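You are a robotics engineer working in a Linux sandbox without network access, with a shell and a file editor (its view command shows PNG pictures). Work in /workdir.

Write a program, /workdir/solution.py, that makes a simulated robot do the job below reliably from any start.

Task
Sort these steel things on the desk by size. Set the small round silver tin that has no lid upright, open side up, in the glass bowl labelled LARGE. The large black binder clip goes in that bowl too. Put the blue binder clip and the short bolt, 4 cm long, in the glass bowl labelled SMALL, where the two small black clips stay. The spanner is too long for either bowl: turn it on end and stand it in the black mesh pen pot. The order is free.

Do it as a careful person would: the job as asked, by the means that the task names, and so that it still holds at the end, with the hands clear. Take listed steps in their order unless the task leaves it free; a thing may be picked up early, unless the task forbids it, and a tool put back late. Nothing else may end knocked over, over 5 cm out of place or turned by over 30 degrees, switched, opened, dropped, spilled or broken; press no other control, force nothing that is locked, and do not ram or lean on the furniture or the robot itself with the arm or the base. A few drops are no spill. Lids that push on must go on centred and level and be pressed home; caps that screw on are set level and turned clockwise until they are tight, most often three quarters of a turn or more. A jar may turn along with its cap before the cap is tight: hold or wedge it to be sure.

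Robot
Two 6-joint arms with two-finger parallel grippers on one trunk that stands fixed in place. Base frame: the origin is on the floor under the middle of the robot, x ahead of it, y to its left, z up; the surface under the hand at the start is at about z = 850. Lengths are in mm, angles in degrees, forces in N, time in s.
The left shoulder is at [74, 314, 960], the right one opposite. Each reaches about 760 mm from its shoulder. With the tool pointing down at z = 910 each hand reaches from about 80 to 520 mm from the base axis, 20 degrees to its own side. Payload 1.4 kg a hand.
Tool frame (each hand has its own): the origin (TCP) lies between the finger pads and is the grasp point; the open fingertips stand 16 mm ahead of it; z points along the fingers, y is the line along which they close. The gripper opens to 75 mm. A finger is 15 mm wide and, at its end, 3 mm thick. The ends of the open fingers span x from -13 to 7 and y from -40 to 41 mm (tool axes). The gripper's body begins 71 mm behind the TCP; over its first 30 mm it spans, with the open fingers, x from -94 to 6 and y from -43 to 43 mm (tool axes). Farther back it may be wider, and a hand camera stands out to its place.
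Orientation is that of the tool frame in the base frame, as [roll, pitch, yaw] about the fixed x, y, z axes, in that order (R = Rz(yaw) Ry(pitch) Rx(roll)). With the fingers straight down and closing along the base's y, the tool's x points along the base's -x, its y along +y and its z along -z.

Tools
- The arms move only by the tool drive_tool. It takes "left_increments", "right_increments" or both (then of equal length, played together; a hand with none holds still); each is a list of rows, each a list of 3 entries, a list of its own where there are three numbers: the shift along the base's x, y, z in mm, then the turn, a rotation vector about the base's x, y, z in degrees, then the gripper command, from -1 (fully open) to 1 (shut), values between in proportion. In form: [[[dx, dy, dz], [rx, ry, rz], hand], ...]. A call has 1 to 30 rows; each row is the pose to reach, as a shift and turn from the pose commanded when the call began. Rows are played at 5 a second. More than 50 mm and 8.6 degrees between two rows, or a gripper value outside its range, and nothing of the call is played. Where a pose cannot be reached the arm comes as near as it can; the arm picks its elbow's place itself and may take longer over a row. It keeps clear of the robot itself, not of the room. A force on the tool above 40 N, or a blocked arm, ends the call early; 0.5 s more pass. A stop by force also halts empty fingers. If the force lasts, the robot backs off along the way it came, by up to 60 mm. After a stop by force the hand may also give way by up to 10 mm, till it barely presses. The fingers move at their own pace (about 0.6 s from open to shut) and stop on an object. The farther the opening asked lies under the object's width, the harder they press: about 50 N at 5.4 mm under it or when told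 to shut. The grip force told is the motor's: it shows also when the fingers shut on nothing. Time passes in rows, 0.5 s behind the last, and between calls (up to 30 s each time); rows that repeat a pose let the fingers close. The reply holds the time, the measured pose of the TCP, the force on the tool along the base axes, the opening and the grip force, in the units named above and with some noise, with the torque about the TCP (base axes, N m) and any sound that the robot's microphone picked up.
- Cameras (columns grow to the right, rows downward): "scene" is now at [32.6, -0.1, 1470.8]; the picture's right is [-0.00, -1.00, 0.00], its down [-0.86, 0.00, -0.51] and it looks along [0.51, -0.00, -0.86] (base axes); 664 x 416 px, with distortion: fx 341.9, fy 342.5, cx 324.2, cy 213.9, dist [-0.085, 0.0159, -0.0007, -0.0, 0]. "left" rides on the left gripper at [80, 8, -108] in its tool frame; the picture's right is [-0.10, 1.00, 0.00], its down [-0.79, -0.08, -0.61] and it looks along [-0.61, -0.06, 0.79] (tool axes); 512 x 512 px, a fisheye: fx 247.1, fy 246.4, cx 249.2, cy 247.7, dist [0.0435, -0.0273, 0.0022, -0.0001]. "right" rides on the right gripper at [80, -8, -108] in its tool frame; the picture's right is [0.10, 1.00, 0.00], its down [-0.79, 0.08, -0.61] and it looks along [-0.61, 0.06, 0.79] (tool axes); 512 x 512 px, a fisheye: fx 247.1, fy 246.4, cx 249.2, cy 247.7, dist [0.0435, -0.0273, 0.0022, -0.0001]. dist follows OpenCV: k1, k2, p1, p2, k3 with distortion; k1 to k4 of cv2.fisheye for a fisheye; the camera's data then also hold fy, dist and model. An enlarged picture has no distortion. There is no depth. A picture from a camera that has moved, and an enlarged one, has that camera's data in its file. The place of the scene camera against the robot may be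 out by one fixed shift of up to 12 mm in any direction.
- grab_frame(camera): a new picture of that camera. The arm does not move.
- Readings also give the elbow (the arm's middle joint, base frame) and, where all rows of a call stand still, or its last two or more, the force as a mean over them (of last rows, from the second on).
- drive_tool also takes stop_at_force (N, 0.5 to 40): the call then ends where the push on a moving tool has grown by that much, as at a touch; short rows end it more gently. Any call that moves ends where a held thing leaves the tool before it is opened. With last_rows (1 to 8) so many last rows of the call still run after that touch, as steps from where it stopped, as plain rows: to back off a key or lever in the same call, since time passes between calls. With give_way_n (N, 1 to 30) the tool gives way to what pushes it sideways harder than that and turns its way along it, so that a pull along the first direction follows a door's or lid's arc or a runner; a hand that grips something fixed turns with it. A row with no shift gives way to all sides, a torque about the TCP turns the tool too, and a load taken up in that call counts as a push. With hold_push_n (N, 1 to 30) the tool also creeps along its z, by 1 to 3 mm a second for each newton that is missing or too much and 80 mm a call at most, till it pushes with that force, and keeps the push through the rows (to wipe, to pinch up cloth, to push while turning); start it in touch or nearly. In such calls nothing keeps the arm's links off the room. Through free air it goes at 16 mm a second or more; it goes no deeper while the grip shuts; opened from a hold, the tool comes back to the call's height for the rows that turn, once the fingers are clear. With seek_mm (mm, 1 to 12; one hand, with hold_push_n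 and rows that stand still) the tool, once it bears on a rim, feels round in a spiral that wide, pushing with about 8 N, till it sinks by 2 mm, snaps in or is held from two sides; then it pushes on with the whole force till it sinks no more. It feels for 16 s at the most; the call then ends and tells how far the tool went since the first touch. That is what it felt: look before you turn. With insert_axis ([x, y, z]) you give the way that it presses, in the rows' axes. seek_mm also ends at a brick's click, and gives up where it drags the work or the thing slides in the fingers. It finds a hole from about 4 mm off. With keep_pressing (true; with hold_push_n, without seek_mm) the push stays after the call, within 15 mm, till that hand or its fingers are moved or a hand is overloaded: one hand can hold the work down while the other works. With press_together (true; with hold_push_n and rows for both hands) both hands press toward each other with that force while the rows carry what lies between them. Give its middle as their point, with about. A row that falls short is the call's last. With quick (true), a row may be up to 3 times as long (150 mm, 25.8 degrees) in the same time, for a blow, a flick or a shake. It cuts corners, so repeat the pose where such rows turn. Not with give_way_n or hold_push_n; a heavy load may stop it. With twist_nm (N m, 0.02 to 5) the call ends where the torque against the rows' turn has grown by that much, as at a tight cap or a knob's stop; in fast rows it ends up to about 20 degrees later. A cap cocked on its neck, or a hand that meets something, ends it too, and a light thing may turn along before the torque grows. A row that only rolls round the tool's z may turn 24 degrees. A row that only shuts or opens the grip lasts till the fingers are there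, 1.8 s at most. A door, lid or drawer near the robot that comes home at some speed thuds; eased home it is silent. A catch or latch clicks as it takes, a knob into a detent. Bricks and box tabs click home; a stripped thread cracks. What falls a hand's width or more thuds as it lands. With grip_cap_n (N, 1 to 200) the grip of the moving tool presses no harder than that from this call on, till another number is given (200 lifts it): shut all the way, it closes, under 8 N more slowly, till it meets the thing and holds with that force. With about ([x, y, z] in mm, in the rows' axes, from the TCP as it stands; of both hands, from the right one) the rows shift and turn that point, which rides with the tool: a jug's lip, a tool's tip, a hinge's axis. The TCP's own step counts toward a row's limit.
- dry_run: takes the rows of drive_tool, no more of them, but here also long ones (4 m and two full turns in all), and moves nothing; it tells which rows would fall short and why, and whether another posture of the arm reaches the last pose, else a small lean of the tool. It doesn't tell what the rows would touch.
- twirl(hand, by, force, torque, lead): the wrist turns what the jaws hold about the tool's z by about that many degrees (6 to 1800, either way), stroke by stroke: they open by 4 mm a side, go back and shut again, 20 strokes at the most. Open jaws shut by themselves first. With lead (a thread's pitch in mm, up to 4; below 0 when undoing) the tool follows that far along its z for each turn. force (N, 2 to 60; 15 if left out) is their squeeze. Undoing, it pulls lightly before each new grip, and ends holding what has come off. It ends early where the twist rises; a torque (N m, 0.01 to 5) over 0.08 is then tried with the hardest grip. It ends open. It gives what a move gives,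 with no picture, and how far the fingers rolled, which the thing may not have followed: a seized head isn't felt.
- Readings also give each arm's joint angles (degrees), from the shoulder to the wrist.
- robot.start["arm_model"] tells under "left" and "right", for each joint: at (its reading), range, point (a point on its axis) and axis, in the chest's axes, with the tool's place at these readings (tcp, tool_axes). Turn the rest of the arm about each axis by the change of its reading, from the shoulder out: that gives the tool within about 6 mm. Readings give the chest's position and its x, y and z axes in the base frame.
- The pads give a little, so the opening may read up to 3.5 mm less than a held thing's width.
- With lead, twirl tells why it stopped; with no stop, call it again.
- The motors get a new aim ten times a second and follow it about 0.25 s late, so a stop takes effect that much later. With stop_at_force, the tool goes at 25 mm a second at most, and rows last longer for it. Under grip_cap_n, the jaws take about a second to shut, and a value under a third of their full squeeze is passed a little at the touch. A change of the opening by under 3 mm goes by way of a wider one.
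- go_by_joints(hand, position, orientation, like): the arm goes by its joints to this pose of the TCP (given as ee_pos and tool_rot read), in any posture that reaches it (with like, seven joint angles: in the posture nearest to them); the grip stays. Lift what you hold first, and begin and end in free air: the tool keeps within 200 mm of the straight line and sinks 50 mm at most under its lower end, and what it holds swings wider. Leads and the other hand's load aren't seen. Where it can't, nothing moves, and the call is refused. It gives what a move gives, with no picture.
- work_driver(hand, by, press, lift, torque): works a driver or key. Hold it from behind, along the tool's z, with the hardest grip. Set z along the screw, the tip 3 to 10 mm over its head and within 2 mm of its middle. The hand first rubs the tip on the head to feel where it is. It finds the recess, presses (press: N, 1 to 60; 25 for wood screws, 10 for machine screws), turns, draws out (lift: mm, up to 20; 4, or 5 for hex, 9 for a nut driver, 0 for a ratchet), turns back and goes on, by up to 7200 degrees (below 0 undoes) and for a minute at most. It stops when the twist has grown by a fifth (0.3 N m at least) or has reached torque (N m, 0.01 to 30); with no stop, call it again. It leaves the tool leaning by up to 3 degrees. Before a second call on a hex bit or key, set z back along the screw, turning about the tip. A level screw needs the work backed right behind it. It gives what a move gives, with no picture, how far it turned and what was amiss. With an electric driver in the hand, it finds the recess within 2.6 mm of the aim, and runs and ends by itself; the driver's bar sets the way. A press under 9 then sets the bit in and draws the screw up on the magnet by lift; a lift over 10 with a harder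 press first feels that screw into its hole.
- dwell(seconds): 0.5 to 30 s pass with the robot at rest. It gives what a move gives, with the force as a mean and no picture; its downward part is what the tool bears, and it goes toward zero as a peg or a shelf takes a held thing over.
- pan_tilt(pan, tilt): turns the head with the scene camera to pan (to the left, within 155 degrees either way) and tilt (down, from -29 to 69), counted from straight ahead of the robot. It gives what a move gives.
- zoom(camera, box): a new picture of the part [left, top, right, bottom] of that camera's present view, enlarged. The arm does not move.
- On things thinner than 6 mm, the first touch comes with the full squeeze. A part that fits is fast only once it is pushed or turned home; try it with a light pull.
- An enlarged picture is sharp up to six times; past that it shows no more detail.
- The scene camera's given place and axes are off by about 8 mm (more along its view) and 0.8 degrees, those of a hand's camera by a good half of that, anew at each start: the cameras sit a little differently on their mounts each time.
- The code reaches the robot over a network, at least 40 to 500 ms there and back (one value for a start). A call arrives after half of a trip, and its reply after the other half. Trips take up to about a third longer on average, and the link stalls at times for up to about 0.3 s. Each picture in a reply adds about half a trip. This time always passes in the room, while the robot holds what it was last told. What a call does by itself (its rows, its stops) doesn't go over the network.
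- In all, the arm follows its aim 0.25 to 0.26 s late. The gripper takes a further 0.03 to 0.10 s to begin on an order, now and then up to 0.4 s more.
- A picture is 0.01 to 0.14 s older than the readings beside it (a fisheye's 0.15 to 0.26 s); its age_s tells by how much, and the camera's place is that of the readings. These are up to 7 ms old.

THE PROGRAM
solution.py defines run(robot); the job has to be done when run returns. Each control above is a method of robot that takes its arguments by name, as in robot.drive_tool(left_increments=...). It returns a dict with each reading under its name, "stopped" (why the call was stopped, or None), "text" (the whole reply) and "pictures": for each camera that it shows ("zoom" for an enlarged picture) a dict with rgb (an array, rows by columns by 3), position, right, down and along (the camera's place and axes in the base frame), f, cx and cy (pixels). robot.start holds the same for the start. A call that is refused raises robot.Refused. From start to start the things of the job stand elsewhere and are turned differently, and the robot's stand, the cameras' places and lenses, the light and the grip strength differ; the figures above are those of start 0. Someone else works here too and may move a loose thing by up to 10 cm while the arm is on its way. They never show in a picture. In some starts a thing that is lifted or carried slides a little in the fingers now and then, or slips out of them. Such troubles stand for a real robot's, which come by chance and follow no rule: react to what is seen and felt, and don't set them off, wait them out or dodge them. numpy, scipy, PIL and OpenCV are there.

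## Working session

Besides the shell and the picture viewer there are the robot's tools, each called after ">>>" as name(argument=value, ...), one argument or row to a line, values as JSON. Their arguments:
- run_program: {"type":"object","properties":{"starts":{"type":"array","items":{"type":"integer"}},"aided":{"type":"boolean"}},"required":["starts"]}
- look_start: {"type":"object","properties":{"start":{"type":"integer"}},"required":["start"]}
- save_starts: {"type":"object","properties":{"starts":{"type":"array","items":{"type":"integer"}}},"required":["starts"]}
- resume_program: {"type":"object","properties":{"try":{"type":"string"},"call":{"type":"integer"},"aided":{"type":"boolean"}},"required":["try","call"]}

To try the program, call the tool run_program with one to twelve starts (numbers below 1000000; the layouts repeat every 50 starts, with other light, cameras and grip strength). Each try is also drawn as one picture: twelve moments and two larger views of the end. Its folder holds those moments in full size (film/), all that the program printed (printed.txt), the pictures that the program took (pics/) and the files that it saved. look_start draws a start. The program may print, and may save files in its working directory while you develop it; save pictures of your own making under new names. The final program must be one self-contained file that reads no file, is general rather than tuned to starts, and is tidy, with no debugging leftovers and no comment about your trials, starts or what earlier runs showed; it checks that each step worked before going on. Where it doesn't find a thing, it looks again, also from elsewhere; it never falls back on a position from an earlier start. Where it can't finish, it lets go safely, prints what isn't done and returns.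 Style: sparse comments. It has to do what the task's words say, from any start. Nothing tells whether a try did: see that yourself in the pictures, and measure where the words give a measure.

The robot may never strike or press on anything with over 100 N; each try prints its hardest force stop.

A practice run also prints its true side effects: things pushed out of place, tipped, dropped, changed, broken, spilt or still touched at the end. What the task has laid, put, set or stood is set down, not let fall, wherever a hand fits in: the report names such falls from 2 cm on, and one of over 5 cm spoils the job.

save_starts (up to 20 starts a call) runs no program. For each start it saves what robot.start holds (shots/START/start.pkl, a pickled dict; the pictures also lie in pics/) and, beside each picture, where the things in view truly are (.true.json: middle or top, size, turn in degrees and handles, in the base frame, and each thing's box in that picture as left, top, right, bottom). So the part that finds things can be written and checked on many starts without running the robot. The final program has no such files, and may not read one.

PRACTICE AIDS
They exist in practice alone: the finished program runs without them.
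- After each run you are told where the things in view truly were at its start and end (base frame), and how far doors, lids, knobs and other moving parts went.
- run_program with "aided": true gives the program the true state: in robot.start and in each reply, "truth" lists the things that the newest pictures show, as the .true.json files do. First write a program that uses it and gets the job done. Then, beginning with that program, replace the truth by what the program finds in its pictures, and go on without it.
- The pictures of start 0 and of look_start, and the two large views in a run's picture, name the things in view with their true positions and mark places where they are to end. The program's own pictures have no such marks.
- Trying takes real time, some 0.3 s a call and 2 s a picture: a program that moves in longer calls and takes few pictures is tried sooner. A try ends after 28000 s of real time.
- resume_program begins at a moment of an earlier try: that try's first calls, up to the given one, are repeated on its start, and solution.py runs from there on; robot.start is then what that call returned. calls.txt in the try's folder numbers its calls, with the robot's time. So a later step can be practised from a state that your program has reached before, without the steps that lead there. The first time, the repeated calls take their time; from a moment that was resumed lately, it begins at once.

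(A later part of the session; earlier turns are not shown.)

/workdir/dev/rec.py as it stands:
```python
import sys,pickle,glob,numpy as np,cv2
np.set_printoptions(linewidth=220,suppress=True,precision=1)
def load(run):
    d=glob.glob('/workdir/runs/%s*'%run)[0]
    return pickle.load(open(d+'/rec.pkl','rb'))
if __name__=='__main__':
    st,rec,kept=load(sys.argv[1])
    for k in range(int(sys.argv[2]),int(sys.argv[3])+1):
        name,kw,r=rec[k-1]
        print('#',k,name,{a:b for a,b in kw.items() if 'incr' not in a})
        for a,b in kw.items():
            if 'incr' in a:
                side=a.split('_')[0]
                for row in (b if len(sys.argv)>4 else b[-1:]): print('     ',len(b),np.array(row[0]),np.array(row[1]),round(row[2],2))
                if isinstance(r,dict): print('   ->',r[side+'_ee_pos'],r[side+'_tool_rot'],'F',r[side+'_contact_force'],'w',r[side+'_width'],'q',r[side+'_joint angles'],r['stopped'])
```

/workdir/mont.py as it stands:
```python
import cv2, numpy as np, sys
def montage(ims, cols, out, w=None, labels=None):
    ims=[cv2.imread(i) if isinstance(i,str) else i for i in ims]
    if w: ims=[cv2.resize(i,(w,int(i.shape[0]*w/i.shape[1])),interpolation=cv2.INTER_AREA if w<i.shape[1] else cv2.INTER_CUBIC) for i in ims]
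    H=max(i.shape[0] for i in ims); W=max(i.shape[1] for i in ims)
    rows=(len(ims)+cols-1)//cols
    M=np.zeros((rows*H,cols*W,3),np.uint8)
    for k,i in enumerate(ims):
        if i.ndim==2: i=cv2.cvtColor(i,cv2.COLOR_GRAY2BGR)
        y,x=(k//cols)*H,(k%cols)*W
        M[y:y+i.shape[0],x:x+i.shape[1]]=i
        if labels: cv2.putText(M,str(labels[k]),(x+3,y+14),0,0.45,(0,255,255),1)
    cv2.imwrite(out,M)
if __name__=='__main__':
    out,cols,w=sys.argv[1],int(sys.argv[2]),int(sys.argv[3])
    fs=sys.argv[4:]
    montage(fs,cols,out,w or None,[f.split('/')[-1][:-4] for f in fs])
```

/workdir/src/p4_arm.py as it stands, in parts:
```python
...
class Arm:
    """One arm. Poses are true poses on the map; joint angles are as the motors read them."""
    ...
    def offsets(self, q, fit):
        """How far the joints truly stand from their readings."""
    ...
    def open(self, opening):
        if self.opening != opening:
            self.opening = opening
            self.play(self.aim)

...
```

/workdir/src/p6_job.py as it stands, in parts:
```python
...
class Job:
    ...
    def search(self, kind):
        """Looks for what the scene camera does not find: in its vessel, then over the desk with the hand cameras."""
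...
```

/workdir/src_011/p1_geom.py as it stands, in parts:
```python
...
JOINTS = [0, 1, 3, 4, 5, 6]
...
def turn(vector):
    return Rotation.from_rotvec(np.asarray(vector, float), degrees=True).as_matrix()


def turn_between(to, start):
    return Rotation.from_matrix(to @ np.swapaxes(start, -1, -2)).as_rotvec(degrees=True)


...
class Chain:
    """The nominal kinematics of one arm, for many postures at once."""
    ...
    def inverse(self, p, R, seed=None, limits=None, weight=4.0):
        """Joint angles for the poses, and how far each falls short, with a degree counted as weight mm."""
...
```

```bash
cd /workdir; cat dev/lib.py | head -30; cat dev/replay.py; python3 - <<'E'
import pickle,numpy as np
st,rec,kept=pickle.load(open('runs/018_start22/rec.pkl','rb'))
m=st['arm_model']['right']
for k in m: print(k, np.array(m[k]).round(2).tolist())
for k in range(274,298):
    n,kw,r=rec[k-1]
    print(k,n,r.get('clock'),[ (a,r[a]) for a in r if 'reach' in a or 'short' in a or 'note' in a])
print(rec[289][2]['text'])
E
```

```text
import sys,glob,pickle,time
sys.path.insert(0,'/workdir')
from mont import montage
for _f in sorted(glob.glob('/workdir/src/p*.py')):
    exec(compile(open(_f).read(),_f,'exec'))
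np.set_printoptions(linewidth=200,suppress=True,precision=1)
NAMES={'tin':'silver disc tin','large clip':'large binder clip','blue clip':'blue binder clip','bolt':'small bolt','spanner':'spanner','pot':'pen pot','bowl':'glass bowl'}
def show(plan,things=(),scale=1,img=None):
    im=np.clip(plan.rgb[...,::-1],0,255).astype(np.uint8).copy() if img is None else img
    im[~plan.valid]=im[~plan.valid]//2
    im=cv2.resize(im,None,fx=scale,fy=scale,interpolation=cv2.INTER_CUBIC)
    for t in things:
        hs=[circle(t.at+RIMS[t.kind][1]*UP,RIMS[t.kind][0],48)] if t.kind in RIMS else t.hulls()
        for h in hs:
            c=(plan.grid.cells(cast(h,plan.eye))+.5)*scale-.5
            cv2.polylines(im,[cv2.convexHull(np.round(c*16).astype(np.int32))],True,(0,255,0),1,cv2.LINE_AA,4)
    return np.ascontiguousarray(im.transpose(1,0,2)[::-1,::-1])
def note(*a,level=1):
    if level<=LEVEL: print(*a)
LEVEL=1
def unkeep(d):
    v=View.__new__(View); v.__dict__.update(d); v.rgb=cv2.imdecode(d['rgb'],1); v.bright=np.log(v.rgb.mean(2,dtype=np.float32)+8)
    v.blind=np.unpackbits(d['blind'])[:v.bright.size].reshape(v.bright.shape); return v
def unthing(d):
    t=Thing.__new__(Thing); t.__dict__.update(d); return t
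def tile(ims,cols,name,size=None):
    if size: ims=[cv2.resize(i,size,interpolation=cv2.INTER_AREA) for i in ims]
    h=max(i.shape[0] for i in ims); w=max(i.shape[1] for i in ims); rows=-(-len(ims)//cols)
    out=np.zeros((rows*h,cols*w,3),np.uint8)
    for k,i in enumerate(ims): out[k//cols*h:k//cols*h+i.shape[0],k%cols*w:k%cols*w+i.shape[1]]=i if i.ndim==3 else i[...,None]
"""replay RUN: feeds the recorded replies to that run's own program; saves the state at every Job.plan / plan_release"""
import sys,pickle,glob,types,os,cv2,copy,io
from rec import load
run=sys.argv[1]; last=int(sys.argv[2]) if len(sys.argv)>2 else 10**9
st,rec,kept=load(run); del kept
os.makedirs('/tmp/rp',exist_ok=True); os.makedirs('/workdir/dev/states',exist_ok=True)
src=open(glob.glob('/workdir/runs/%s*'%run)[0]+'/solution.py').read(); os.chdir('/tmp/rp')
m=types.ModuleType('sol'); sys.modules['sol']=m; exec(compile(src,'sol','exec'),m.__dict__)
class End(BaseException): pass
class Fake:
    class Refused(Exception): pass
    start=st; n=0
    def __getattr__(s,name):
        if name.startswith('__'): raise AttributeError(name)
        def call(**k):
            if s.n>=min(last,len(rec)): raise End
            nm,kw,r=rec[s.n]; s.n+=1
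            if nm!=name: print('diverged at',s.n,nm,name); raise End
            if isinstance(r,str): raise s.Refused(r)
            r=dict(r); r['pictures']={a:{**p,'rgb':cv2.imdecode(p['rgb'],-1)} for a,p in r['pictures'].items()}
            return r
        return call
fake=Fake(); m.keep=lambda *a:None
_plan=m.Job.plan; seen=set()
def plan(self,thing):
    class P(pickle.Pickler):
        def persistent_id(s,o): return 'x' if isinstance(o,(Fake,m.Atlas)) or (isinstance(o,m.np.ndarray) and o.size>700000) else None
    key=(thing.kind,*(thing.at[:2]/10).round())
    if key not in seen:
        seen.add(key); P(open('/workdir/dev/states/%s_%d_%s.pkl'%(run,fake.n,thing.kind.replace(' ','')),'wb')).dump((self,thing))
    return _plan(self,thing)
m.Job.plan=plan
if os.environ.get("HOOK"): m.Job.plan=_plan; exec(open(os.environ["HOOK"]).read())
try: m.Job(fake).run()
except End: pass
print('replayed',fake.n)
at [-0.01, 26.73, 0.0, 93.41, 59.58, 89.69, -0.28]
range [[-148.0, 173.0], [-88.0, 118.0], [0.0, 0.0], [2.0, 175.0], [-88.0, 88.0], [2.0, 178.0], [-118.0, 118.0]]
point [[60.0, -300.0, -40.9], [80.0, -300.0, 0.0], [80.0, -300.0, 0.0], [198.7, -300.0, 235.8], [440.8, -300.0, 164.7], [480.6, -300.1, 90.9], [441.3, -299.9, 55.4]]
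axis [[0.0, 0.0, 1.0], [0.0, 1.0, 0.0], [0.0, 0.0, 0.0], [0.0, 1.0, 0.0], [0.0, 1.0, 0.0], [-1.0, 0.0, -0.0], [0.0, 0.01, -1.0]]Traceback (most recent call last):
  File "<stdin>", line 4, in <module>
numpy._core._exceptions._UFuncOutputCastingError: Cannot cast ufunc 'multiply' output from dtype('float64') to dtype('bool') with casting rule 'same_kind'
```

```bash
cd /workdir; cat > dev/aims.py <<'E'
from lib import *
from rec import load
import os
def aims(run):
    st,rec,kept=load(run); del kept
    out=[]
    for side in ('left','right'):
        ch=Chain(st['arm_model'][side],np.array(st['chest position']))
        def rp(r): return np.array(r[side+'_ee_pos']),Rotation.from_euler('xyz',r[side+'_tool_rot'],degrees=True).as_matrix()
        p,R=rp(st); qa=np.array(st[side+'_joint angles'])[JOINTS]
        for k,(n,kw,r) in enumerate(rec,1):
            if not isinstance(r,dict): continue
            rows=kw.get(side+'_increments')
            if rows is None and not (n=='dwell' and out and out[-1][0]==k-1 and out[-1][1]==(side=='left')): continue
            q=ch.inverse(*rp(r),np.array(r[side+'_joint angles'])[JOINTS])[0][0]
            if rows is not None:
                p,R=p+rows[-1][0],turn(rows[-1][1])@R
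                if r['stopped']: p,R=rp(r)
            qa=ch.inverse(p,R,q+[0,0,3,0,0,0])[0][0]
            a,A=rp(r)
            out.append([k,side=='left',0 if rows is None else len(rows),*qa,*q,*(a-p),*turn_between(A,R),r['clock']])
    return np.array(out,float)
if __name__=='__main__':
    os.makedirs('/workdir/dev/aims',exist_ok=True)
    for run in sys.argv[1:]:
        np.save('/workdir/dev/aims/'+run,aims(run))
E
cd /workdir; time python3 dev/aims.py $(ls runs | grep -E '^(011|015|016|017|018)'); python3 - <<'E'
import numpy as np
np.set_printoptions(linewidth=200,suppress=True,precision=1)
a=np.load('/workdir/dev/aims/018_start22.npy')
for r in a:
    if 236<r[0]<308 and r[1]==0: print(int(r[0]),int(r[2]),r[3:9],r[9:15]-r[3:9],r[15:18],r[18:21],r[21])
E
```

```text
242 1 [-50.3   0.2  93.9  64.9  87.2  -3.7] [ 0.1  0.3  0.2 -0.   0.1  0.2] [ 0.2  0.7 -2.6] [ 0.4  0.3 -0. ] 356.4
243 20 [17.3 46.2 32.5 62.2 85.  25.8] [-0.4 -0.2 -0.3 -0.1  0.1 -0.2] [ 2.  -3.6  3.3] [-0.1 -0.6 -0.3] 361.0
244 3 [17.6 50.  32.6 63.  85.  25.4] [-0.3  0.2 -1.4  0.6 -0.   0.3] [ 2.  -2.4  5.6] [ 0.3 -0.5 -0.5] 362.2
245 0 [17.6 50.  32.6 63.  85.  25.4] [-0.3  0.3 -1.5  0.7  0.   0.2] [ 2.  -2.4  5.2] [ 0.2 -0.5 -0.5] 363.3
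248 7 [17.6 57.6 33.2 62.5 85.1 24.2] [-0.2 -1.2  1.  -0.4 -0.2  0.4] [-0.  -1.7  6.1] [ 0.5 -0.4 -0.5] 366.0
249 0 [17.6 57.6 33.2 62.5 85.1 24.2] [-0.2 -1.3  1.3 -0.7 -0.1  0.4] [ 0.1 -1.7  6.2] [ 0.5 -0.5 -0.5] 367.1
251 1 [17.6 57.6 33.2 62.5 85.1 24.2] [-0.2 -1.   2.  -0.9 -0.2  0.2] [-1.2 -2.1 -0.9] [ 0.2  0.2 -0.3] 370.3
252 7 [17.3 49.6 32.5 63.5 84.8 25.4] [-0.1  1.8 -1.5  0.9 -0.1 -0.2] [  1.   -0.4 -10.3] [-0.4  1.2  0.2] 372.4
253 2 [16.1 50.3 32.5 60.9 80.9 28.6] [ 0.3  0.4 -0.9  0.7  0.2 -0.2] [-1.1  1.4 -0.7] [-0.4  0.2  0.3] 373.4
254 0 [16.1 50.3 32.5 60.9 80.9 28.6] [ 0.2  0.4 -1.   0.7  0.2 -0.2] [-0.9  1.4  0.3] [-0.3  0.1  0.2] 374.4
257 7 [16.1 57.8 33.  60.4 80.9 27.2] [ 0.1 -1.   0.2 -0.   0.   0.3] [-0.3  0.9  8.6] [ 0.3 -0.7 -0.2] 377.1
258 0 [16.1 57.8 33.  60.4 80.9 27.2] [ 0.1 -0.8 -0.2  0.2 -0.   0.3] [-0.3  0.8  8.5] [ 0.4 -0.6 -0.2] 378.2
260 1 [15.8 58.  32.7 60.5 80.9 26.7] [ 0.3 -0.3 -0.4  0.1  0.1  0.2] [-0.1  2.5  4.8] [ 0.2 -0.5  0. ] 380.1
261 1 [15.7 57.8 32.9 60.5 80.8 26.7] [ 0.2  0.  -1.2  0.5  0.2  0. ] [1.1 2.2 6.1] [ 0.1 -0.8  0.1] 380.9
262 2 [15.7 59.1 33.7 59.9 80.7 26.6] [ 0.1  0.4  0.8 -0.2 -0.   0.1] [-2.2  0.2 -7.5] [-0.2  0.9 -0. ] 382.0
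263 2 [15.9 58.8 36.2 57.  80.9 26.4] [ 0.   1.  -0.6  0.5  0.   0.3] [-1.2  0.2 -7.1] [-0.1  1.  -0.3] 383.0
264 2 [15.9 57.9 38.7 55.4 80.9 26.1] [-0.   1.7 -2.3  1.9 -0.1  0.2] [-1.3 -0.4 -5.5] [-0.2  1.3 -0.2] 384.0
265 2 [16.  57.1 40.8 53.8 80.9 26.3] [-0.2  1.4 -1.2  0.8  0.   0.2] [ 0.2 -1.6 -7.4] [-0.2  1.  -0.3] 385.1
266 1 [16.1 57.1 41.2 53.7 80.8 26.3] [-0.1  0.5  0.8 -0.4  0.1  0.1] [-1.4 -1.5 -8.8] [-0.3  0.9 -0.2] 385.9
267 1 [16.  57.8 40.4 53.9 80.8 26.4] [-0.  -0.3  1.9 -1.   0.   0. ] [-2.4 -0.9 -6.3] [-0.2  0.6 -0. ] 386.8
268 1 [15.9 58.7 39.1 54.6 80.8 26.5] [-0.1 -1.1  1.  -0.7  0.  -0.1] [ 0.8 -0.5  6.1] [ 0.2 -0.9  0. ] 387.6
269 2 [16.  60.  36.9 56.9 80.8 26.6] [ 0.  -0.9  0.8 -0.5 -0.1 -0.2] [0.1 0.4 5.1] [ 0.2 -0.6  0.2] 388.6
270 1 [15.9 59.7 38.1 55.9 80.9 26.7] [-0.1 -0.4 -0.4  0.4 -0.2 -0.3] [ 0.2 -0.1  6.2] [ 0.2 -0.5  0.3] 389.4
271 2 [16.  59.1 39.6 54.7 81.1 26.8] [-0.1  0.6 -1.6  1.2 -0.3 -0.1] [0.  0.  1.6] [0.1 0.3 0.2] 390.5
272 2 [16.  57.6 43.  52.1 81.1 26.6] [-0.   0.1  0.4 -0.  -0.2  0.1] [-1.3  0.  -2.3] [ 0.1  0.4 -0. ] 391.5
273 1 [16.  57.5 44.9 50.7 80.9 26.7] [-0.   0.3 -1.6  1.3 -0.1 -0. ] [ 0.6 -0.   4.6] [ 0.1 -0.   0. ] 392.3
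274 4 [16.  57.5 44.9 50.7 80.9 26.7] [-0.1  0.  -1.2  0.8 -0.3  0. ] [1.1 0.5 5.7] [ 0.3 -0.3  0. ] 394.1
275 7 [15.9 57.8 36.5 57.6 80.7 26.9] [-0.1 -0.5  0.1  0.  -0.  -0.3] [ 0.2 -0.7  4.1] [ 0.  -0.4  0.2] 396.1
276 8 [15.7 50.1 32.5 60.8 80.6 28.2] [-0.   1.8 -1.6  1.1  0.1 -0.2] [ 0.8 -0.4 -9.7] [-0.5  1.2  0.1] 398.5
277 23 [  4.   48.8  32.6  77.8  57.  -69.6] [ 0.2  0.8 -1.7 -2.1  0.5  0.5] [12.2  1.8  4.6] [-0.1 -2.8 -0.3] 403.7
278 0 [  4.   48.8  32.6  77.8  57.  -69.6] [ 0.2  0.8 -1.6 -2.1  0.4  0.4] [12.   1.8  4.1] [-0.1 -2.7 -0.3] 404.8
281 5 [  4.   51.2  35.2  78.2  56.9 -71.2] [ 0.1 -0.8  0.7 -1.8  0.1  0.4] [4.8 0.6 4.6] [ 0.1 -1.6 -0.3] 407.2
282 0 [  4.   51.2  35.2  78.2  56.9 -71.2] [ 0.1 -0.8  0.6 -1.7  0.1  0.4] [4.8 0.6 4.7] [ 0.1 -1.6 -0.3] 408.3
284 2 [  3.9  52.9  31.9  80.6  57.4 -71.7] [ 0.1 -0.2  0.4 -5.3 -0.2  0.2] [19.9  3.1  5.7] [ 0.6 -5.1  0. ] 409.8
285 2 [  3.8  52.4  32.1  84.2  57.7 -71.5] [ 0.3  0.4  0.2 -8.8 -0.2 -0. ] [34.8  5.4  3.5] [ 0.8 -8.3  0.3] 410.9
286 2 [  3.7  52.1  32.4  87.5  57.7 -71.4] [  0.2   0.9   0.3 -10.9  -0.2  -0.1] [43.4  5.3 -1.5] [ 0.8 -9.7  0.3] 411.9
287 2 [  3.7  52.   32.2  87.5  57.7 -71.6] [  0.2   0.5  -0.4 -11.5  -0.2  -0.1] [47.3  5.7  6.9] [  0.9 -11.4   0.3] 412.9
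288 2 [  3.7  51.4  32.9  87.5  57.6 -71.1] [  0.2   1.   -0.1 -10.7  -0.1  -0.4] [44.   4.8 -0.8] [  0.7 -10.    0.5] 413.9
289 3 [  3.8  50.7  37.5  86.6  57.6 -71.5] [ 0.1  0.8 -1.2 -8.7  0.1 -0.1] [38.7  3.6  2.3] [ 0.5 -9.   0.2] 415.1
290 5 [  3.8  49.3  43.8  81.   57.4 -71.8] [ 0.1  1.5 -1.3 -2.2  0.2  0.2] [12.5  1.1 -5.9] [-0.  -1.9 -0.1] 416.7
291 8 [  3.9  46.8  52.1  68.2  57.3 -72.1] [ 0.   0.3 -1.7  3.9 -0.3  0.7] [-10.5   0.6   3.5] [ 0.2  2.9 -0.5] 418.9
292 3 [  3.9  48.4  50.   64.1  57.8 -72.6] [ 0.1 -0.7  0.1  1.1 -0.6  0.7] [-5.3  2.   5.1] [ 0.7  0.9 -0.3] 420.1
293 2 [  3.9  48.7  52.2  63.7  58.1 -72.6] [ 0.  -1.  -1.   1.7 -1.8  0.4] [-3.6  5.3 14.6] [1.9 0.  0.2] 421.1
294 2 [  3.9  49.4  51.5  64.6  59.3 -72.3] [ 0.  -1.4 -0.7  1.4 -2.3  0.3] [-3.5  6.7 16.8] [ 2.3 -0.4  0.4] 422.3
295 1 [  3.9  49.7  51.4  64.6  59.8 -72.1] [ 0.2 -1.2 -1.4  2.5 -2.5  0.2] [-5.6  8.9 18. ] [2.5 0.2 0.7] 423.2
296 2 [  3.7  49.1  54.6  61.5  60.  -72.1] [ 0.3 -0.1 -0.4  1.5 -1.2  0.4] [-5.6  5.7  2.5] [1.1 1.3 0.2] 424.2
297 1 [  4.   49.   54.7  62.6  58.8 -71.7] [ 0.   0.1 -0.6  0.6 -0.1 -0. ] [-0.3  0.8  1.7] [0.1 0.1 0.1] 425.1
298 1 [  4.   49.   54.7  62.6  58.8 -71.7] [ 0.   0.2 -0.6  0.7 -0.1 -0. ] [-0.5  0.5  1.3] [0.  0.2 0.1] 426.1
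299 2 [  4.   49.1  53.1  64.1  58.8 -71.7] [ 0.  -0.2 -0.   0.1 -0.1  0. ] [-0.4  0.4  1.8] [ 0.1 -0.1  0. ] 427.1
300 2 [  4.1  50.   49.1  67.4  58.9 -71.7] [-0.  -1.1  1.  -0.7 -0.2 -0. ] [-0.4  0.3  4.5] [ 0.2 -0.7  0. ] 428.1
301 6 [  4.1  52.4  41.5  73.3  58.9 -71.7] [ 0.  -0.5 -0.2  0.1  0.  -0.1] [0.4 0.3 5. ] [ 0.  -0.6  0.1] 429.9
302 5 [  4.1  53.1  33.6  78.6  59.  -71.3] [-0.  -0.6  0.4 -3.1 -0.  -0.2] [11.5  0.8  6. ] [ 0.2 -3.4  0.2] 431.6
303 1 [  4.1  53.1  33.6  78.6  59.  -71.3] [ 0.   1.  -0.9 -2.5 -0.  -0.1] [12.7  1.4 -1.8] [ 0.2 -2.5  0.1] 432.8
304 7 [  4.   45.9  32.5  74.2  58.7 -67.9] [ 0.   1.7 -2.   1.4  0.1 -0.6] [ 1.2 -0.4 -5.7] [-0.4  0.7  0.4] 434.9
305 26 [  9.3  41.4  42.9  63.3 112.4  90.9] [-0.3  1.  -0.7  0.4 -0.3 -0.2] [ 1.6 -1.2 -5.8] [0.1 0.7 0.1] 440.8
306 5 [  9.4  38.9  51.3  57.7 112.6  91.1] [-0.2  0.8 -0.3  0.3 -0.4 -0.2] [ 0.7 -1.  -6.4] [0.1 0.9 0.1] 442.4
307 0 [  9.4  38.9  51.3  57.7 112.6  91.1] [-0.2  0.8 -0.3  0.3 -0.4 -0.1] [ 0.6 -0.9 -6.4] [0.1 0.9 0.1] 443.4
real	0m13.885s
user	0m12.204s
sys	0m1.759s
```

```bash
cd /workdir; python3 - <<'E'
import pickle,numpy as np
st,rec,kept=pickle.load(open('runs/018_start22/rec.pkl','rb'))
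for k in list(range(275,303)):
    n,kw,r=rec[k-1]
    if 'right_torque' in r: print(k,n,r['right_contact_force'],r['right_torque'],[a for a in r if a not in st and a not in('stopped','text')])
print(rec[286][2]['text'])
import glob
np.set_printoptions(linewidth=200,suppress=True,precision=1)
for f in sorted(glob.glob('dev/aims/*.npy')):
    a=np.load(f); d=a[:,9:15]-a[:,3:9]
    bad=np.abs(d).max(1)>3.0
    for r,dd in zip(a[bad][:6],d[bad]): print(f[9:-4],int(r[0]),'L' if r[1] else 'R',int(r[2]),r[3:9],dd,r[15:18])
E
```

```text
275 drive_tool [-9.5, -2.1, -1.8] [0.0, -0.05, 0.01] ["right joints allow a turn about the tool's z of"]
276 drive_tool [12.0, 2.2, 2.5] [-0.08, -0.01, -0.01] ["right joints allow a turn about the tool's z of"]
277 drive_tool [5.0, 0.7, 1.2] [0.0, -0.3, -0.02] ["right joints allow a turn about the tool's z of"]
278 dwell [3.0, 0.4, 1.2] [0.02, -0.32, -0.09] ['left_mean force', 'right_mean force']
281 drive_tool [-10.1, 1.2, -3.3] [-0.01, -0.17, -0.03] ["right joints allow a turn about the tool's z of"]
282 dwell [-7.3, 0.9, -3.4] [0.01, -0.17, -0.04] ['left_mean force', 'right_mean force']
284 drive_tool [-12.3, 0.6, -6.2] [0.05, -0.68, -0.05] ["right joints allow a turn about the tool's z of"]
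285 drive_tool [-12.8, 2.0, -8.8] [0.14, -1.19, 0.04] ["right joints allow a turn about the tool's z of"]
286 drive_tool [8.0, 2.9, -2.6] [0.13, -1.24, 0.03] ["right joints allow a turn about the tool's z of"]
287 drive_tool [-1.4, 2.1, -5.3] [0.17, -1.34, -0.03] ["right joints allow a turn about the tool's z of"]
288 drive_tool [4.0, 2.5, -3.5] [0.12, -1.27, 0.02] ["right joints allow a turn about the tool's z of"]
289 drive_tool [-10.2, 2.2, -7.9] [0.09, -1.2, -0.04] ["right joints allow a turn about the tool's z of"]
290 drive_tool [11.5, 0.9, 0.9] [-0.02, -0.22, -0.01] ["right joints allow a turn about the tool's z of"]
291 drive_tool [-11.3, -0.4, -1.8] [-0.08, 0.07, -0.02] ["right joints allow a turn about the tool's z of"]
292 drive_tool [-9.5, 0.4, -1.5] [0.02, 0.01, 0.02] ["right joints allow a turn about the tool's z of"]
293 drive_tool [3.0, -0.7, 6.0] [-0.06, 0.02, 0.03] ["right joints allow a turn about the tool's z of"]
294 drive_tool [-12.6, 0.7, 0.6] [0.04, -0.04, 0.01] ["right joints allow a turn about the tool's z of"]
295 drive_tool [0.5, -1.4, 6.0] [0.02, 0.09, 0.08] ["right joints allow a turn about the tool's z of"]
296 drive_tool [3.2, 0.1, 1.9] [0.09, 0.08, 0.0] ["right joints allow a turn about the tool's z of"]
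297 drive_tool [0.4, -0.1, -0.8] [-0.01, -0.02, 0.04] ["right joints allow a turn about the tool's z of"]
298 drive_tool [-5.0, 0.3, -0.9] [-0.01, 0.02, -0.01] ['left_mean force', 'right_mean force', "right joints allow a turn about the tool's z of"]
299 drive_tool [-7.0, 0.3, -1.5] [0.0, -0.05, 0.0] ["right joints allow a turn about the tool's z of"]
300 drive_tool [-3.1, 0.5, -0.8] [-0.02, 0.0, 0.04] ["right joints allow a turn about the tool's z of"]
301 drive_tool [-9.0, 1.4, -2.7] [0.0, -0.08, 0.0] ["right joints allow a turn about the tool's z of"]
302 drive_tool [-9.9, -0.2, -3.6] [-0.01, -0.35, 0.02] ["right joints allow a turn about the tool's z of"]
clock: 412.9
left_ee_pos: [268.8, 497.9, 1013.4]
left_tool_rot: [177.8, 13.1, -134.5]
left_contact_force: [0.1, 0.1, -0.9]
left_torque: [0.04, -0.02, -0.02]
left_width: 75.0
left_grasp_force: 0.0
left_joint angles: [-42.2, 1.4, 0.0, 94.7, 70.9, 93.0, 3.2]
left_elbow: [80.0, 318.0, 1224.0]
right_ee_pos: [588.7, -209.1, 977.3]
right_tool_rot: [-168.6, 35.9, -94.9]
right_contact_force: [-1.4, 2.1, -5.3]
right_torque: [0.17, -1.34, -0.03]
right_width: 5.5
right_grasp_force: 32.5
right_joint angles: [4.0, 52.3, 0.0, 32.1, 75.9, 57.5, -71.6]
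right_elbow: [288.0, -283.8, 1120.8]
right joints allow a turn about the tool's z of: [0.0, -40.0]
chest position: [-0.1, -0.1, 959.8]
chest axes: [[1.0, 0.0, 0.0], [0.0, 1.0, 0.0], [0.0, 0.0, 1.0]]
head pan, tilt: [0.0, 53.0]
011_start51 350 L 26 [ 27.4  43.6  44.9  62.8  89.5 -92.6] [-0.4 -2.   3.8 -2.7  0.1 -0.2] [0.3 4.1 0.9]
011_start51 351 L 0 [ 27.4  43.6  44.9  62.8  89.5 -92.6] [-0.4 -2.   3.7 -2.8  0.  -0.2] [0.7 4.  1.2]
011_start51 353 L 6 [  34.3   40.9   49.9   61.4   84.  -104.5] [-0.2 -0.7  3.7 -3.1  0.1  0.3] [  1.3   2.  -10.7]
011_start51 354 L 0 [  34.3   40.9   49.9   61.4   84.  -104.5] [-0.2 -0.8  3.9 -3.2  0.1  0.3] [  1.1   1.8 -11.1]
011_start51 356 L 3 [  34.1   40.9   49.8   61.4   84.1 -104.2] [-0.1 -0.9  4.1 -3.1  0.   0. ] [ -0.1   1.3 -11.8]
011_start51 361 L 7 [ 41.6  37.5  54.2  68.6 110.3 -41.4] [-0.1 -1.6  3.1 -2.4 -0.1 -0.5] [-0.3  1.7 -1.2]
011_start52 191 L 6 [ 21.9  49.9  32.5  61.5 102.3  20.1] [-0.   2.  -3.2  1.7 -0.   0. ] [ 1.9 -0.6 -3.2]
011_start53 215 R 11 [ 22.5  35.9  55.1  86.5 100.6 -73.6] [-0.1 -0.5  0.2 -3.  -0.  -0.1] [10.5  4.   2.6]
015_start102 156 L 15 [ 7.4 46.1 32.5 74.3 95.5 19. ] [-0.1 -2.2  3.2 -1.  -0.3  0. ] [-5.1  1.1  3.5]
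015_start102 376 R 19 [ 30.5  46.1  32.6  85.8 103.3 100.2] [-0.2 -2.1  3.1 -1.4 -0.3 -0.4] [-2.9 -2.4  3.6]
015_start103 69 L 5 [ -3.2  43.   44.7  87.5 114.5  97.4] [-0.2 -0.6  0.2 -3.9 -0.5 -0.5] [15.4  1.2  5.8]
015_start103 70 L 0 [ -3.2  43.   44.7  87.5 114.5  97.4] [-0.2 -0.5  0.1 -3.9 -0.5 -0.5] [15.4  1.2  5.9]
015_start103 73 L 7 [ -3.1  49.7  47.4  86.3 114.6  99.6] [-0.3 -0.4  0.6 -3.1 -0.7 -0.7] [10.5  1.   0.4]
015_start103 74 L 0 [ -3.1  49.7  47.4  86.3 114.6  99.6] [-0.3 -0.4  0.6 -3.1 -0.6 -0.6] [10.4  1.   0.3]
015_start103 76 L 2 [ -2.7  51.9  43.4  87.5 115.  100.1] [-0.3 -0.2  0.3 -4.6 -0.4 -0.2] [18.2  1.9  0.6]
015_start103 77 L 2 [ -2.7  51.7  43.9  87.5 114.8  99.7] [-0.2  0.1 -0.8 -4.8 -0.3  0.1] [23.   2.5  2.9]
016_start105 137 L 3 [21.8 48.3 32.5 63.1 77.8 31.1] [ 0.   1.6 -3.6  2.2 -0.  -0.5] [0.5 0.  2.4]
016_start108 93 L 6 [ 5.3 56.3 30.2 65.5 96.1  4. ] [-0.  -1.6  3.2 -1.6 -0.3 -0.2] [-1.9 -0.4 -0. ]
016_start108 186 L 28 [  4.9  50.4  33.3  71.4  93.5 -18.4] [-0.   2.1 -3.9  2.7 -0.2  0.4] [-0.9 -0.6 -1.4]
016_start108 267 R 19 [ 29.   46.6  32.5  72.5 110.3  70.4] [-0.2  1.1 -3.1  1.5 -0.5 -0.3] [1.6 0.1 4.9]
016_start108 373 R 9 [ 22.5  51.8  32.5  61.7  71.  -70.3] [-0.   2.1 -3.9  2.3  0.1 -0.1] [ 1.5  0.3 -1.7]
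016_start108 376 R 4 [ 20.3  52.3  32.5  58.9  78.1 -58.4] [ 0.2  1.3 -3.5  1.7 -0.1 -0.1] [1.2 2.8 5.5]
016_start108 377 R 0 [ 20.3  52.3  32.5  58.9  78.1 -58.4] [ 0.2  1.4 -3.7  1.8 -0.1 -0.1] [1.3 2.7 5.6]
016_start110 259 R 6 [-6.8 41.7 34.4 86.5 94.2 28.6] [-0.1 -0.3  0.2 -4.6  0.   0. ] [18.5 -2.6  4.7]
016_start110 260 R 1 [-6.8 41.7 34.4 86.5 94.2 28.6] [-0.   0.1 -0.3 -5.2  0.  -0. ] [22.6 -3.1  5.1]
016_start110 261 R 0 [-6.8 41.7 34.4 86.5 94.2 28.6] [-0.   0.1 -0.3 -5.2  0.  -0. ] [22.6 -3.1  5.1]
016_start110 262 R 2 [-6.8 41.8 32.7 87.4 94.1 28.6] [ -0.1  -9.3  17.5 -12.8  -0.1  -0.1] [ 0.4 -0.7 -2.6]
016_start110 263 R 9 [-6.8 47.3 36.5 88.  94.2 28.7] [  0.1  -8.8  13.9 -10.8   0.1   0. ] [0.1 0.1 6.3]
016_start110 264 R 6 [-6.9 48.5 30.2 84.7 94.1 28.6] [  0.1 -10.4  20.7 -14.8   0.1   0.1] [-0.4  0.5 -6.7]
017_start113 379 R 7 [ 32.7  50.1  33.3  65.3 122.6  37.4] [-0.1  1.  -3.3  1.8  0.   0.3] [1.1 0.3 6.2]
017_start115 541 L 7 [ 37.   46.   32.5  70.2  71.1 -44.7] [-0.1  2.2 -4.4  2.3  0.  -0.3] [ 2.7 -0.8  1.3]
017_start116 62 L 16 [ -7.1  53.4  32.5  65.   61.8 -42.9] [-0.2 -2.4  3.5 -1.3  0.6  0.5] [-4.9  2.5  4. ]
017_start116 63 L 0 [ -7.1  53.4  32.5  65.   61.8 -42.9] [-0.2 -2.5  3.7 -1.6  0.6  0.6] [-4.2  2.5  4. ]
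018_start20 340 L 1 [ 38.5  30.5  94.4  48.9  83.9 -55. ] [ 0.1 -1.5 -1.6  3.1 -0.2  0.4] [-2.4  0.2 15.9]
018_start22 141 L 11 [ 21.6  51.5  32.8  66.6 103.4  19.1] [-0.2  1.3 -3.7  2.4 -0.3  0.2] [0.3 1.1 4.7]
018_start22 142 L 0 [ 21.6  51.5  32.8  66.6 103.4  19.1] [-0.2  1.3 -3.7  2.4 -0.4  0.1] [0.3 1.  4.8]
018_start22 178 R 8 [-7.4 57.5 32.8 79.6 95.2 56.5] [-0.1 -1.6  2.1 -4.2 -0.1  0. ] [12.1 -2.5  5.7]
018_start22 179 R 0 [-7.4 57.5 32.8 79.6 95.2 56.5] [-0.1 -1.4  1.7 -4.  -0.1  0. ] [12.3 -2.5  6.1]
018_start22 181 R 2 [-7.5 58.5 30.8 81.9 95.3 57.6] [-0.  -0.2  0.3 -8.3 -0.2 -0.2] [34.1 -4.5  5.1]
018_start22 182 R 3 [-7.6 57.7 32.2 86.2 95.3 57.8] [ -0.    0.5  -0.  -11.5  -0.1  -0.2] [48.  -6.2 -1. ]
```

```bash
cd /workdir; cat > dev/stall.py <<'E'
from lib import *
import re
for f in sorted(glob.glob('/workdir/dev/aims/*.npy')):
    run=f.split('/')[-1][:-4]; a=np.load(f)
    st=pickle.load(open('/workdir/runs/%s/rec.pkl'%run,'rb'))[0]
    fits={}; side=None
    for l in open('/workdir/runs/%s/dev.txt'%run):
        m=re.search(r'look (left|right)',l)
        if m: side=m.group(1)
        if 'refit' in l: fits[side]=np.array(l[l.index('[')+1:l.index(']')].split(),float)
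    for side in ('left','right'):
        b=a[a[:,1]==(side=='left')]
        arm=Arm.__new__(Arm); arm.chain=Chain(st['arm_model'][side],np.array(st['chest position']))
        off=arm.offsets(b[:,9:15],fits[side]); true=b[:,9:15]+off; d=b[:,12]-b[:,6]
        stall=(d<-2.2)&(b[:,12]>70)&(np.abs(b[:,19])+np.abs(b[:,18])>2)
        k=true[:,3].argmax()
        print(run,side[0],'zero',fits[side][:6],'max true %.1f (read %.1f lag %.1f)'%(true[k,3],b[k,12],d[k]),'stalls',stall.sum(),np.percentile(true[stall,3],(0,50,100)) if stall.any() else '', 'roll',true[:,5].min().round(),true[:,5].max().round())
E
python3 dev/stall.py
```

```text
011_start13 l zero [ 0.8 -0.  -0.4  2.   2.  -1.8] max true 88.9 (read 86.8 lag 0.3) stalls 0  roll -74.0 92.0
011_start13 r zero [-0.4  0.8  0.   0.4 -0.4  5.8] max true 87.5 (read 86.8 lag 0.7) stalls 0  roll -79.0 93.0
011_start51 l zero [-0.1 -1.1 -0.2  3.4 -0.6  0.1] max true 90.1 (read 86.5 lag 0.1) stalls 0  roll -104.0 103.0
011_start51 r zero [-0.3 -1.1 -1.   0.7 -0.2  1.4] max true 88.3 (read 87.5 lag 1.0) stalls 0  roll -94.0 105.0
011_start52 l zero [-0.2  0.6 -0.3 -1.  -0.9 -2.1] max true 86.1 (read 87.1 lag 0.6) stalls 0  roll -77.0 78.0
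011_start52 r zero [-1.  -1.4 -0.2 -0.  -3.   4. ] max true 87.7 (read 87.4 lag 1.1) stalls 0  roll -66.0 120.0
011_start53 l zero [ 0.1 -0.  -0.6  3.2 -1.   3.5] max true 89.3 (read 86.0 lag -0.5) stalls 3 [87.8 87.9 88. ] roll -66.0 93.0
011_start53 r zero [-0.6 -1.  -0.   5.2 -0.5 -6.6] max true 90.5 (read 85.1 lag -1.3) stalls 1 [88.8 88.8 88.8] roll -80.0 76.0
011_start54 l zero [-0.1 -0.8  0.5  0.9  1.4 -2. ] max true 87.4 (read 86.4 lag -0.1) stalls 0  roll -79.0 115.0
011_start54 r zero [ 0.8  0.6 -0.7 -2.2  1.7  3.1] max true 85.2 (read 87.2 lag 0.7) stalls 0  roll -82.0 72.0
011_start56 l zero [ 0.9 -0.1 -0.4 -2.2  1.4  3.3] max true 84.4 (read 86.5 lag 0.0) stalls 0  roll -77.0 74.0
011_start56 r zero [ 0.  -0.8 -0.8  0.8  0.8  1.8] max true 87.6 (read 86.7 lag -0.2) stalls 0  roll -93.0 103.0
011_start58 l zero [-0.2 -0.4 -1.9 -3.1 -0.5  4.4] max true 84.4 (read 87.3 lag 0.8) stalls 0  roll -79.0 91.0
011_start58 r zero [ 0.3 -0.  -1.6  3.5  1.8  1.3] max true 90.0 (read 86.4 lag -0.1) stalls 0  roll -90.0 103.0
011_start63 l zero [ 0.   0.4 -1.1  2.3  1.6 -1.8] max true 89.3 (read 86.9 lag 0.5) stalls 4 [87.  87.4 87.6] roll -111.0 76.0
011_start63 r zero [ 0.5  0.1 -0.2  0.3 -0.1  6.6] max true 86.7 (read 86.3 lag -0.2) stalls 0  roll -77.0 97.0
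015_start102 l zero [ 0.7  0.6  0.  -1.9 -0.9 -1.8] max true 84.6 (read 86.4 lag -0.1) stalls 0  roll -99.0 90.0
015_start102 r zero [-1.6 -1.2 -0.3 -0.2 -3.1  4.6] max true 87.4 (read 87.4 lag 0.2) stalls 0  roll -73.0 120.0
015_start103 l zero [-0.5  0.1 -0.1  3.1 -1.   3.4] max true 89.3 (read 86.0 lag -0.4) stalls 31 [83.4 86.2 87.7] roll -91.0 111.0
015_start103 r zero [ 0.1 -0.2 -1.1  5.4 -0.3 -6.8] max true 90.5 (read 85.0 lag -1.4) stalls 6 [84.2 88.2 89.3] roll -82.0 86.0
015_start104 l zero [ 0.5  0.  -0.5  0.9  1.4 -1.2] max true 89.0 (read 87.8 lag 1.5) stalls 0  roll -111.0 115.0
015_start104 r zero [ 0.4  0.1 -2.1 -0.7  1.5  2.8] max true 86.9 (read 87.6 lag 0.7) stalls 0  roll -96.0 116.0
015_start105 l zero [-0.7 -0.9 -0.3  1.5 -0.1 -0.5] max true 88.5 (read 86.9 lag 0.4) stalls 0  roll -78.0 114.0
015_start105 r zero [ 1.  -1.  -0.  -1.9  0.5 -1.7] max true 85.2 (read 87.0 lag 0.1) stalls 0  roll -108.0 60.0
015_start106 l zero [-0.8  0.3 -0.9 -1.8  0.9  2.7] max true 84.9 (read 86.6 lag 0.1) stalls 0  roll -78.0 72.0
015_start106 r zero [ 1.2 -0.9  0.3  0.6  1.   2.7] max true 87.9 (read 86.8 lag 0.7) stalls 0  roll -66.0 98.0
015_start107 l zero [-0.2  0.3 -0.8 -0.7  0.2  0.3] max true 86.5 (read 87.1 lag 0.4) stalls 0  roll -87.0 108.0
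015_start107 r zero [-0.2 -0.7 -0.6  1.5 -0.5 -2.5] max true 89.1 (read 87.4 lag 0.5) stalls 0  roll -76.0 70.0
016_start104 l zero [ 0.5 -0.2  0.4  0.3  1.4 -1.3] max true 87.5 (read 86.9 lag 0.4) stalls 0  roll -83.0 115.0
016_start104 r zero [ 0.5 -0.8 -0.5 -1.3  1.5  2.8] max true 86.0 (read 87.0 lag 0.5) stalls 0  roll -82.0 112.0
016_start105 l zero [-0.5 -0.9  0.1  0.7  0.2 -0.6] max true 88.2 (read 87.3 lag 0.3) stalls 0  roll -76.0 76.0
016_start105 r zero [ 0.8 -0.5 -0.1 -1.9  0.5 -1.8] max true 85.3 (read 87.0 lag 0.8) stalls 0  roll -104.0 95.0
016_start108 l zero [-0.7  1.1 -2.8 -3.  -0.6  4.5] max true 84.4 (read 87.2 lag 0.6) stalls 0  roll -78.0 113.0
016_start108 r zero [ 1.   0.4 -2.2  4.1  1.7  2. ] max true 90.4 (read 86.2 lag -0.3) stalls 0  roll -76.0 103.0
016_start109 l zero [ 0.2 -0.8  0.3 -0.1  0.9  2. ] max true 87.4 (read 87.2 lag 0.7) stalls 0  roll -69.0 76.0
016_start109 r zero [ 0.4 -1.1 -1.1  2.5  0.6 -2. ] max true 89.3 (read 86.7 lag -0.0) stalls 0  roll -55.0 72.0
016_start110 l zero [ 0.5 -0.5 -0.6  1.1  0.6  1.8] max true 88.5 (read 87.2 lag 0.3) stalls 0  roll -77.0 88.0
016_start110 r zero [-0.3 -0.1 -1.3  3.6 -0.6  0.6] max true 89.8 (read 86.1 lag -0.4) stalls 71 [75.5 80.5 89.3] roll -65.0 107.0
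016_start112 l zero [ 0.2  0.1 -1.9 -3.5 -1.5  0.8] max true 84.6 (read 87.9 lag 0.9) stalls 0  roll -78.0 87.0
016_start112 r zero [-0.6  0.6 -1.1  2.5  1.5  2.5] max true 88.9 (read 86.3 lag -0.2) stalls 0  roll -77.0 100.0
017_start113 l zero [ 0.3 -0.6  0.   1.8  1.9 -2. ] max true 88.9 (read 87.0 lag 0.6) stalls 0  roll -110.0 92.0
017_start113 r zero [-0.   1.  -0.9  0.4 -0.5  6.3] max true 88.1 (read 87.4 lag 0.9) stalls 0  roll -78.0 71.0
017_start114 l zero [-0.2 -0.3  0.1 -2.7 -0.3  0.8] max true 84.7 (read 87.2 lag 0.8) stalls 0  roll -102.0 102.0
017_start114 r zero [-0.3  0.2  0.1 -1.4 -1.6 -2.8] max true 86.7 (read 88.0 lag 1.5) stalls 0  roll -109.0 99.0
017_start115 l zero [ 0.5  1.  -1.6  3.3  0.6 -1.5] max true 89.7 (read 86.3 lag -0.2) stalls 3 [85.7 88.2 88.3] roll -95.0 105.0
017_start115 r zero [-0.1 -0.5 -0.2  1.9  0.8  0.4] max true 89.0 (read 86.7 lag 0.5) stalls 0  roll -78.0 107.0
017_start116 l zero [ 0.  -0.5 -0.6 -2.4  0.4 -0.5] max true 84.3 (read 86.6 lag 0.2) stalls 0  roll -66.0 74.0
017_start116 r zero [ 0.4  0.3 -0.7 -0.7  1.1  2.3] max true 86.6 (read 87.2 lag 0.7) stalls 0  roll -111.0 76.0
018_start20 l zero [-0.4 -0.6 -0.2  1.4 -0.5 -2.4] max true 88.5 (read 87.0 lag 0.1) stalls 0  roll -73.0 71.0
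018_start20 r zero [ 0.5  0.1 -0.9 -1.2  0.9  2.7] max true 86.0 (read 87.0 lag 0.6) stalls 0  roll -113.0 74.0
018_start21 l zero [ 0.7 -0.8  0.2 -0.9  1.9  1.9] max true 86.2 (read 86.8 lag 0.5) stalls 0  roll -91.0 68.0
018_start21 r zero [-0.3  0.7 -1.1  2.1 -0.8  1.2] max true 88.7 (read 86.5 lag 0.1) stalls 0  roll -67.0 70.0
018_start22 l zero [-0.8  1.3 -0.9 -2.9 -2.6 -1.4] max true 84.2 (read 87.1 lag 0.2) stalls 0  roll -91.0 72.0
018_start22 r zero [ 0.4  0.2 -4.8  9.9  1.5 -1.4] max true 94.0 (read 84.0 lag -2.5) stalls 26 [83.6 85.6 88. ] roll -77.0 90.0
018_start23 l zero [-0.9 -0.4 -0.6 -1.3 -0.   0.1] max true 85.9 (read 87.1 lag 0.6) stalls 0  roll -79.0 77.0
018_start23 r zero [ 0.8 -1.5  0.3 -0.7 -0.6  0.3] max true 86.9 (read 87.4 lag 0.8) stalls 0  roll -65.0 80.0
018_start24 l zero [ 0.3  0.6 -0.8 -1.7 -0.4 -1.3] max true 84.8 (read 86.4 lag -0.0) stalls 0  roll -77.0 69.0
018_start24 r zero [ 0.6 -0.  -0.4  0.1  1.3 -2.7] max true 86.9 (read 86.7 lag 0.2) stalls 0  roll -77.0 89.0
018_start25 l zero [-0.3  0.2 -1.6  4.5 -1.3  3.3] max true 90.5 (read 86.0 lag -0.5) stalls 0  roll -75.0 88.0
018_start25 r zero [-1.2  0.1 -0.6  1.1 -3.5  0.7] max true 88.4 (read 87.1 lag 0.6) stalls 0  roll -77.0 66.0
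```

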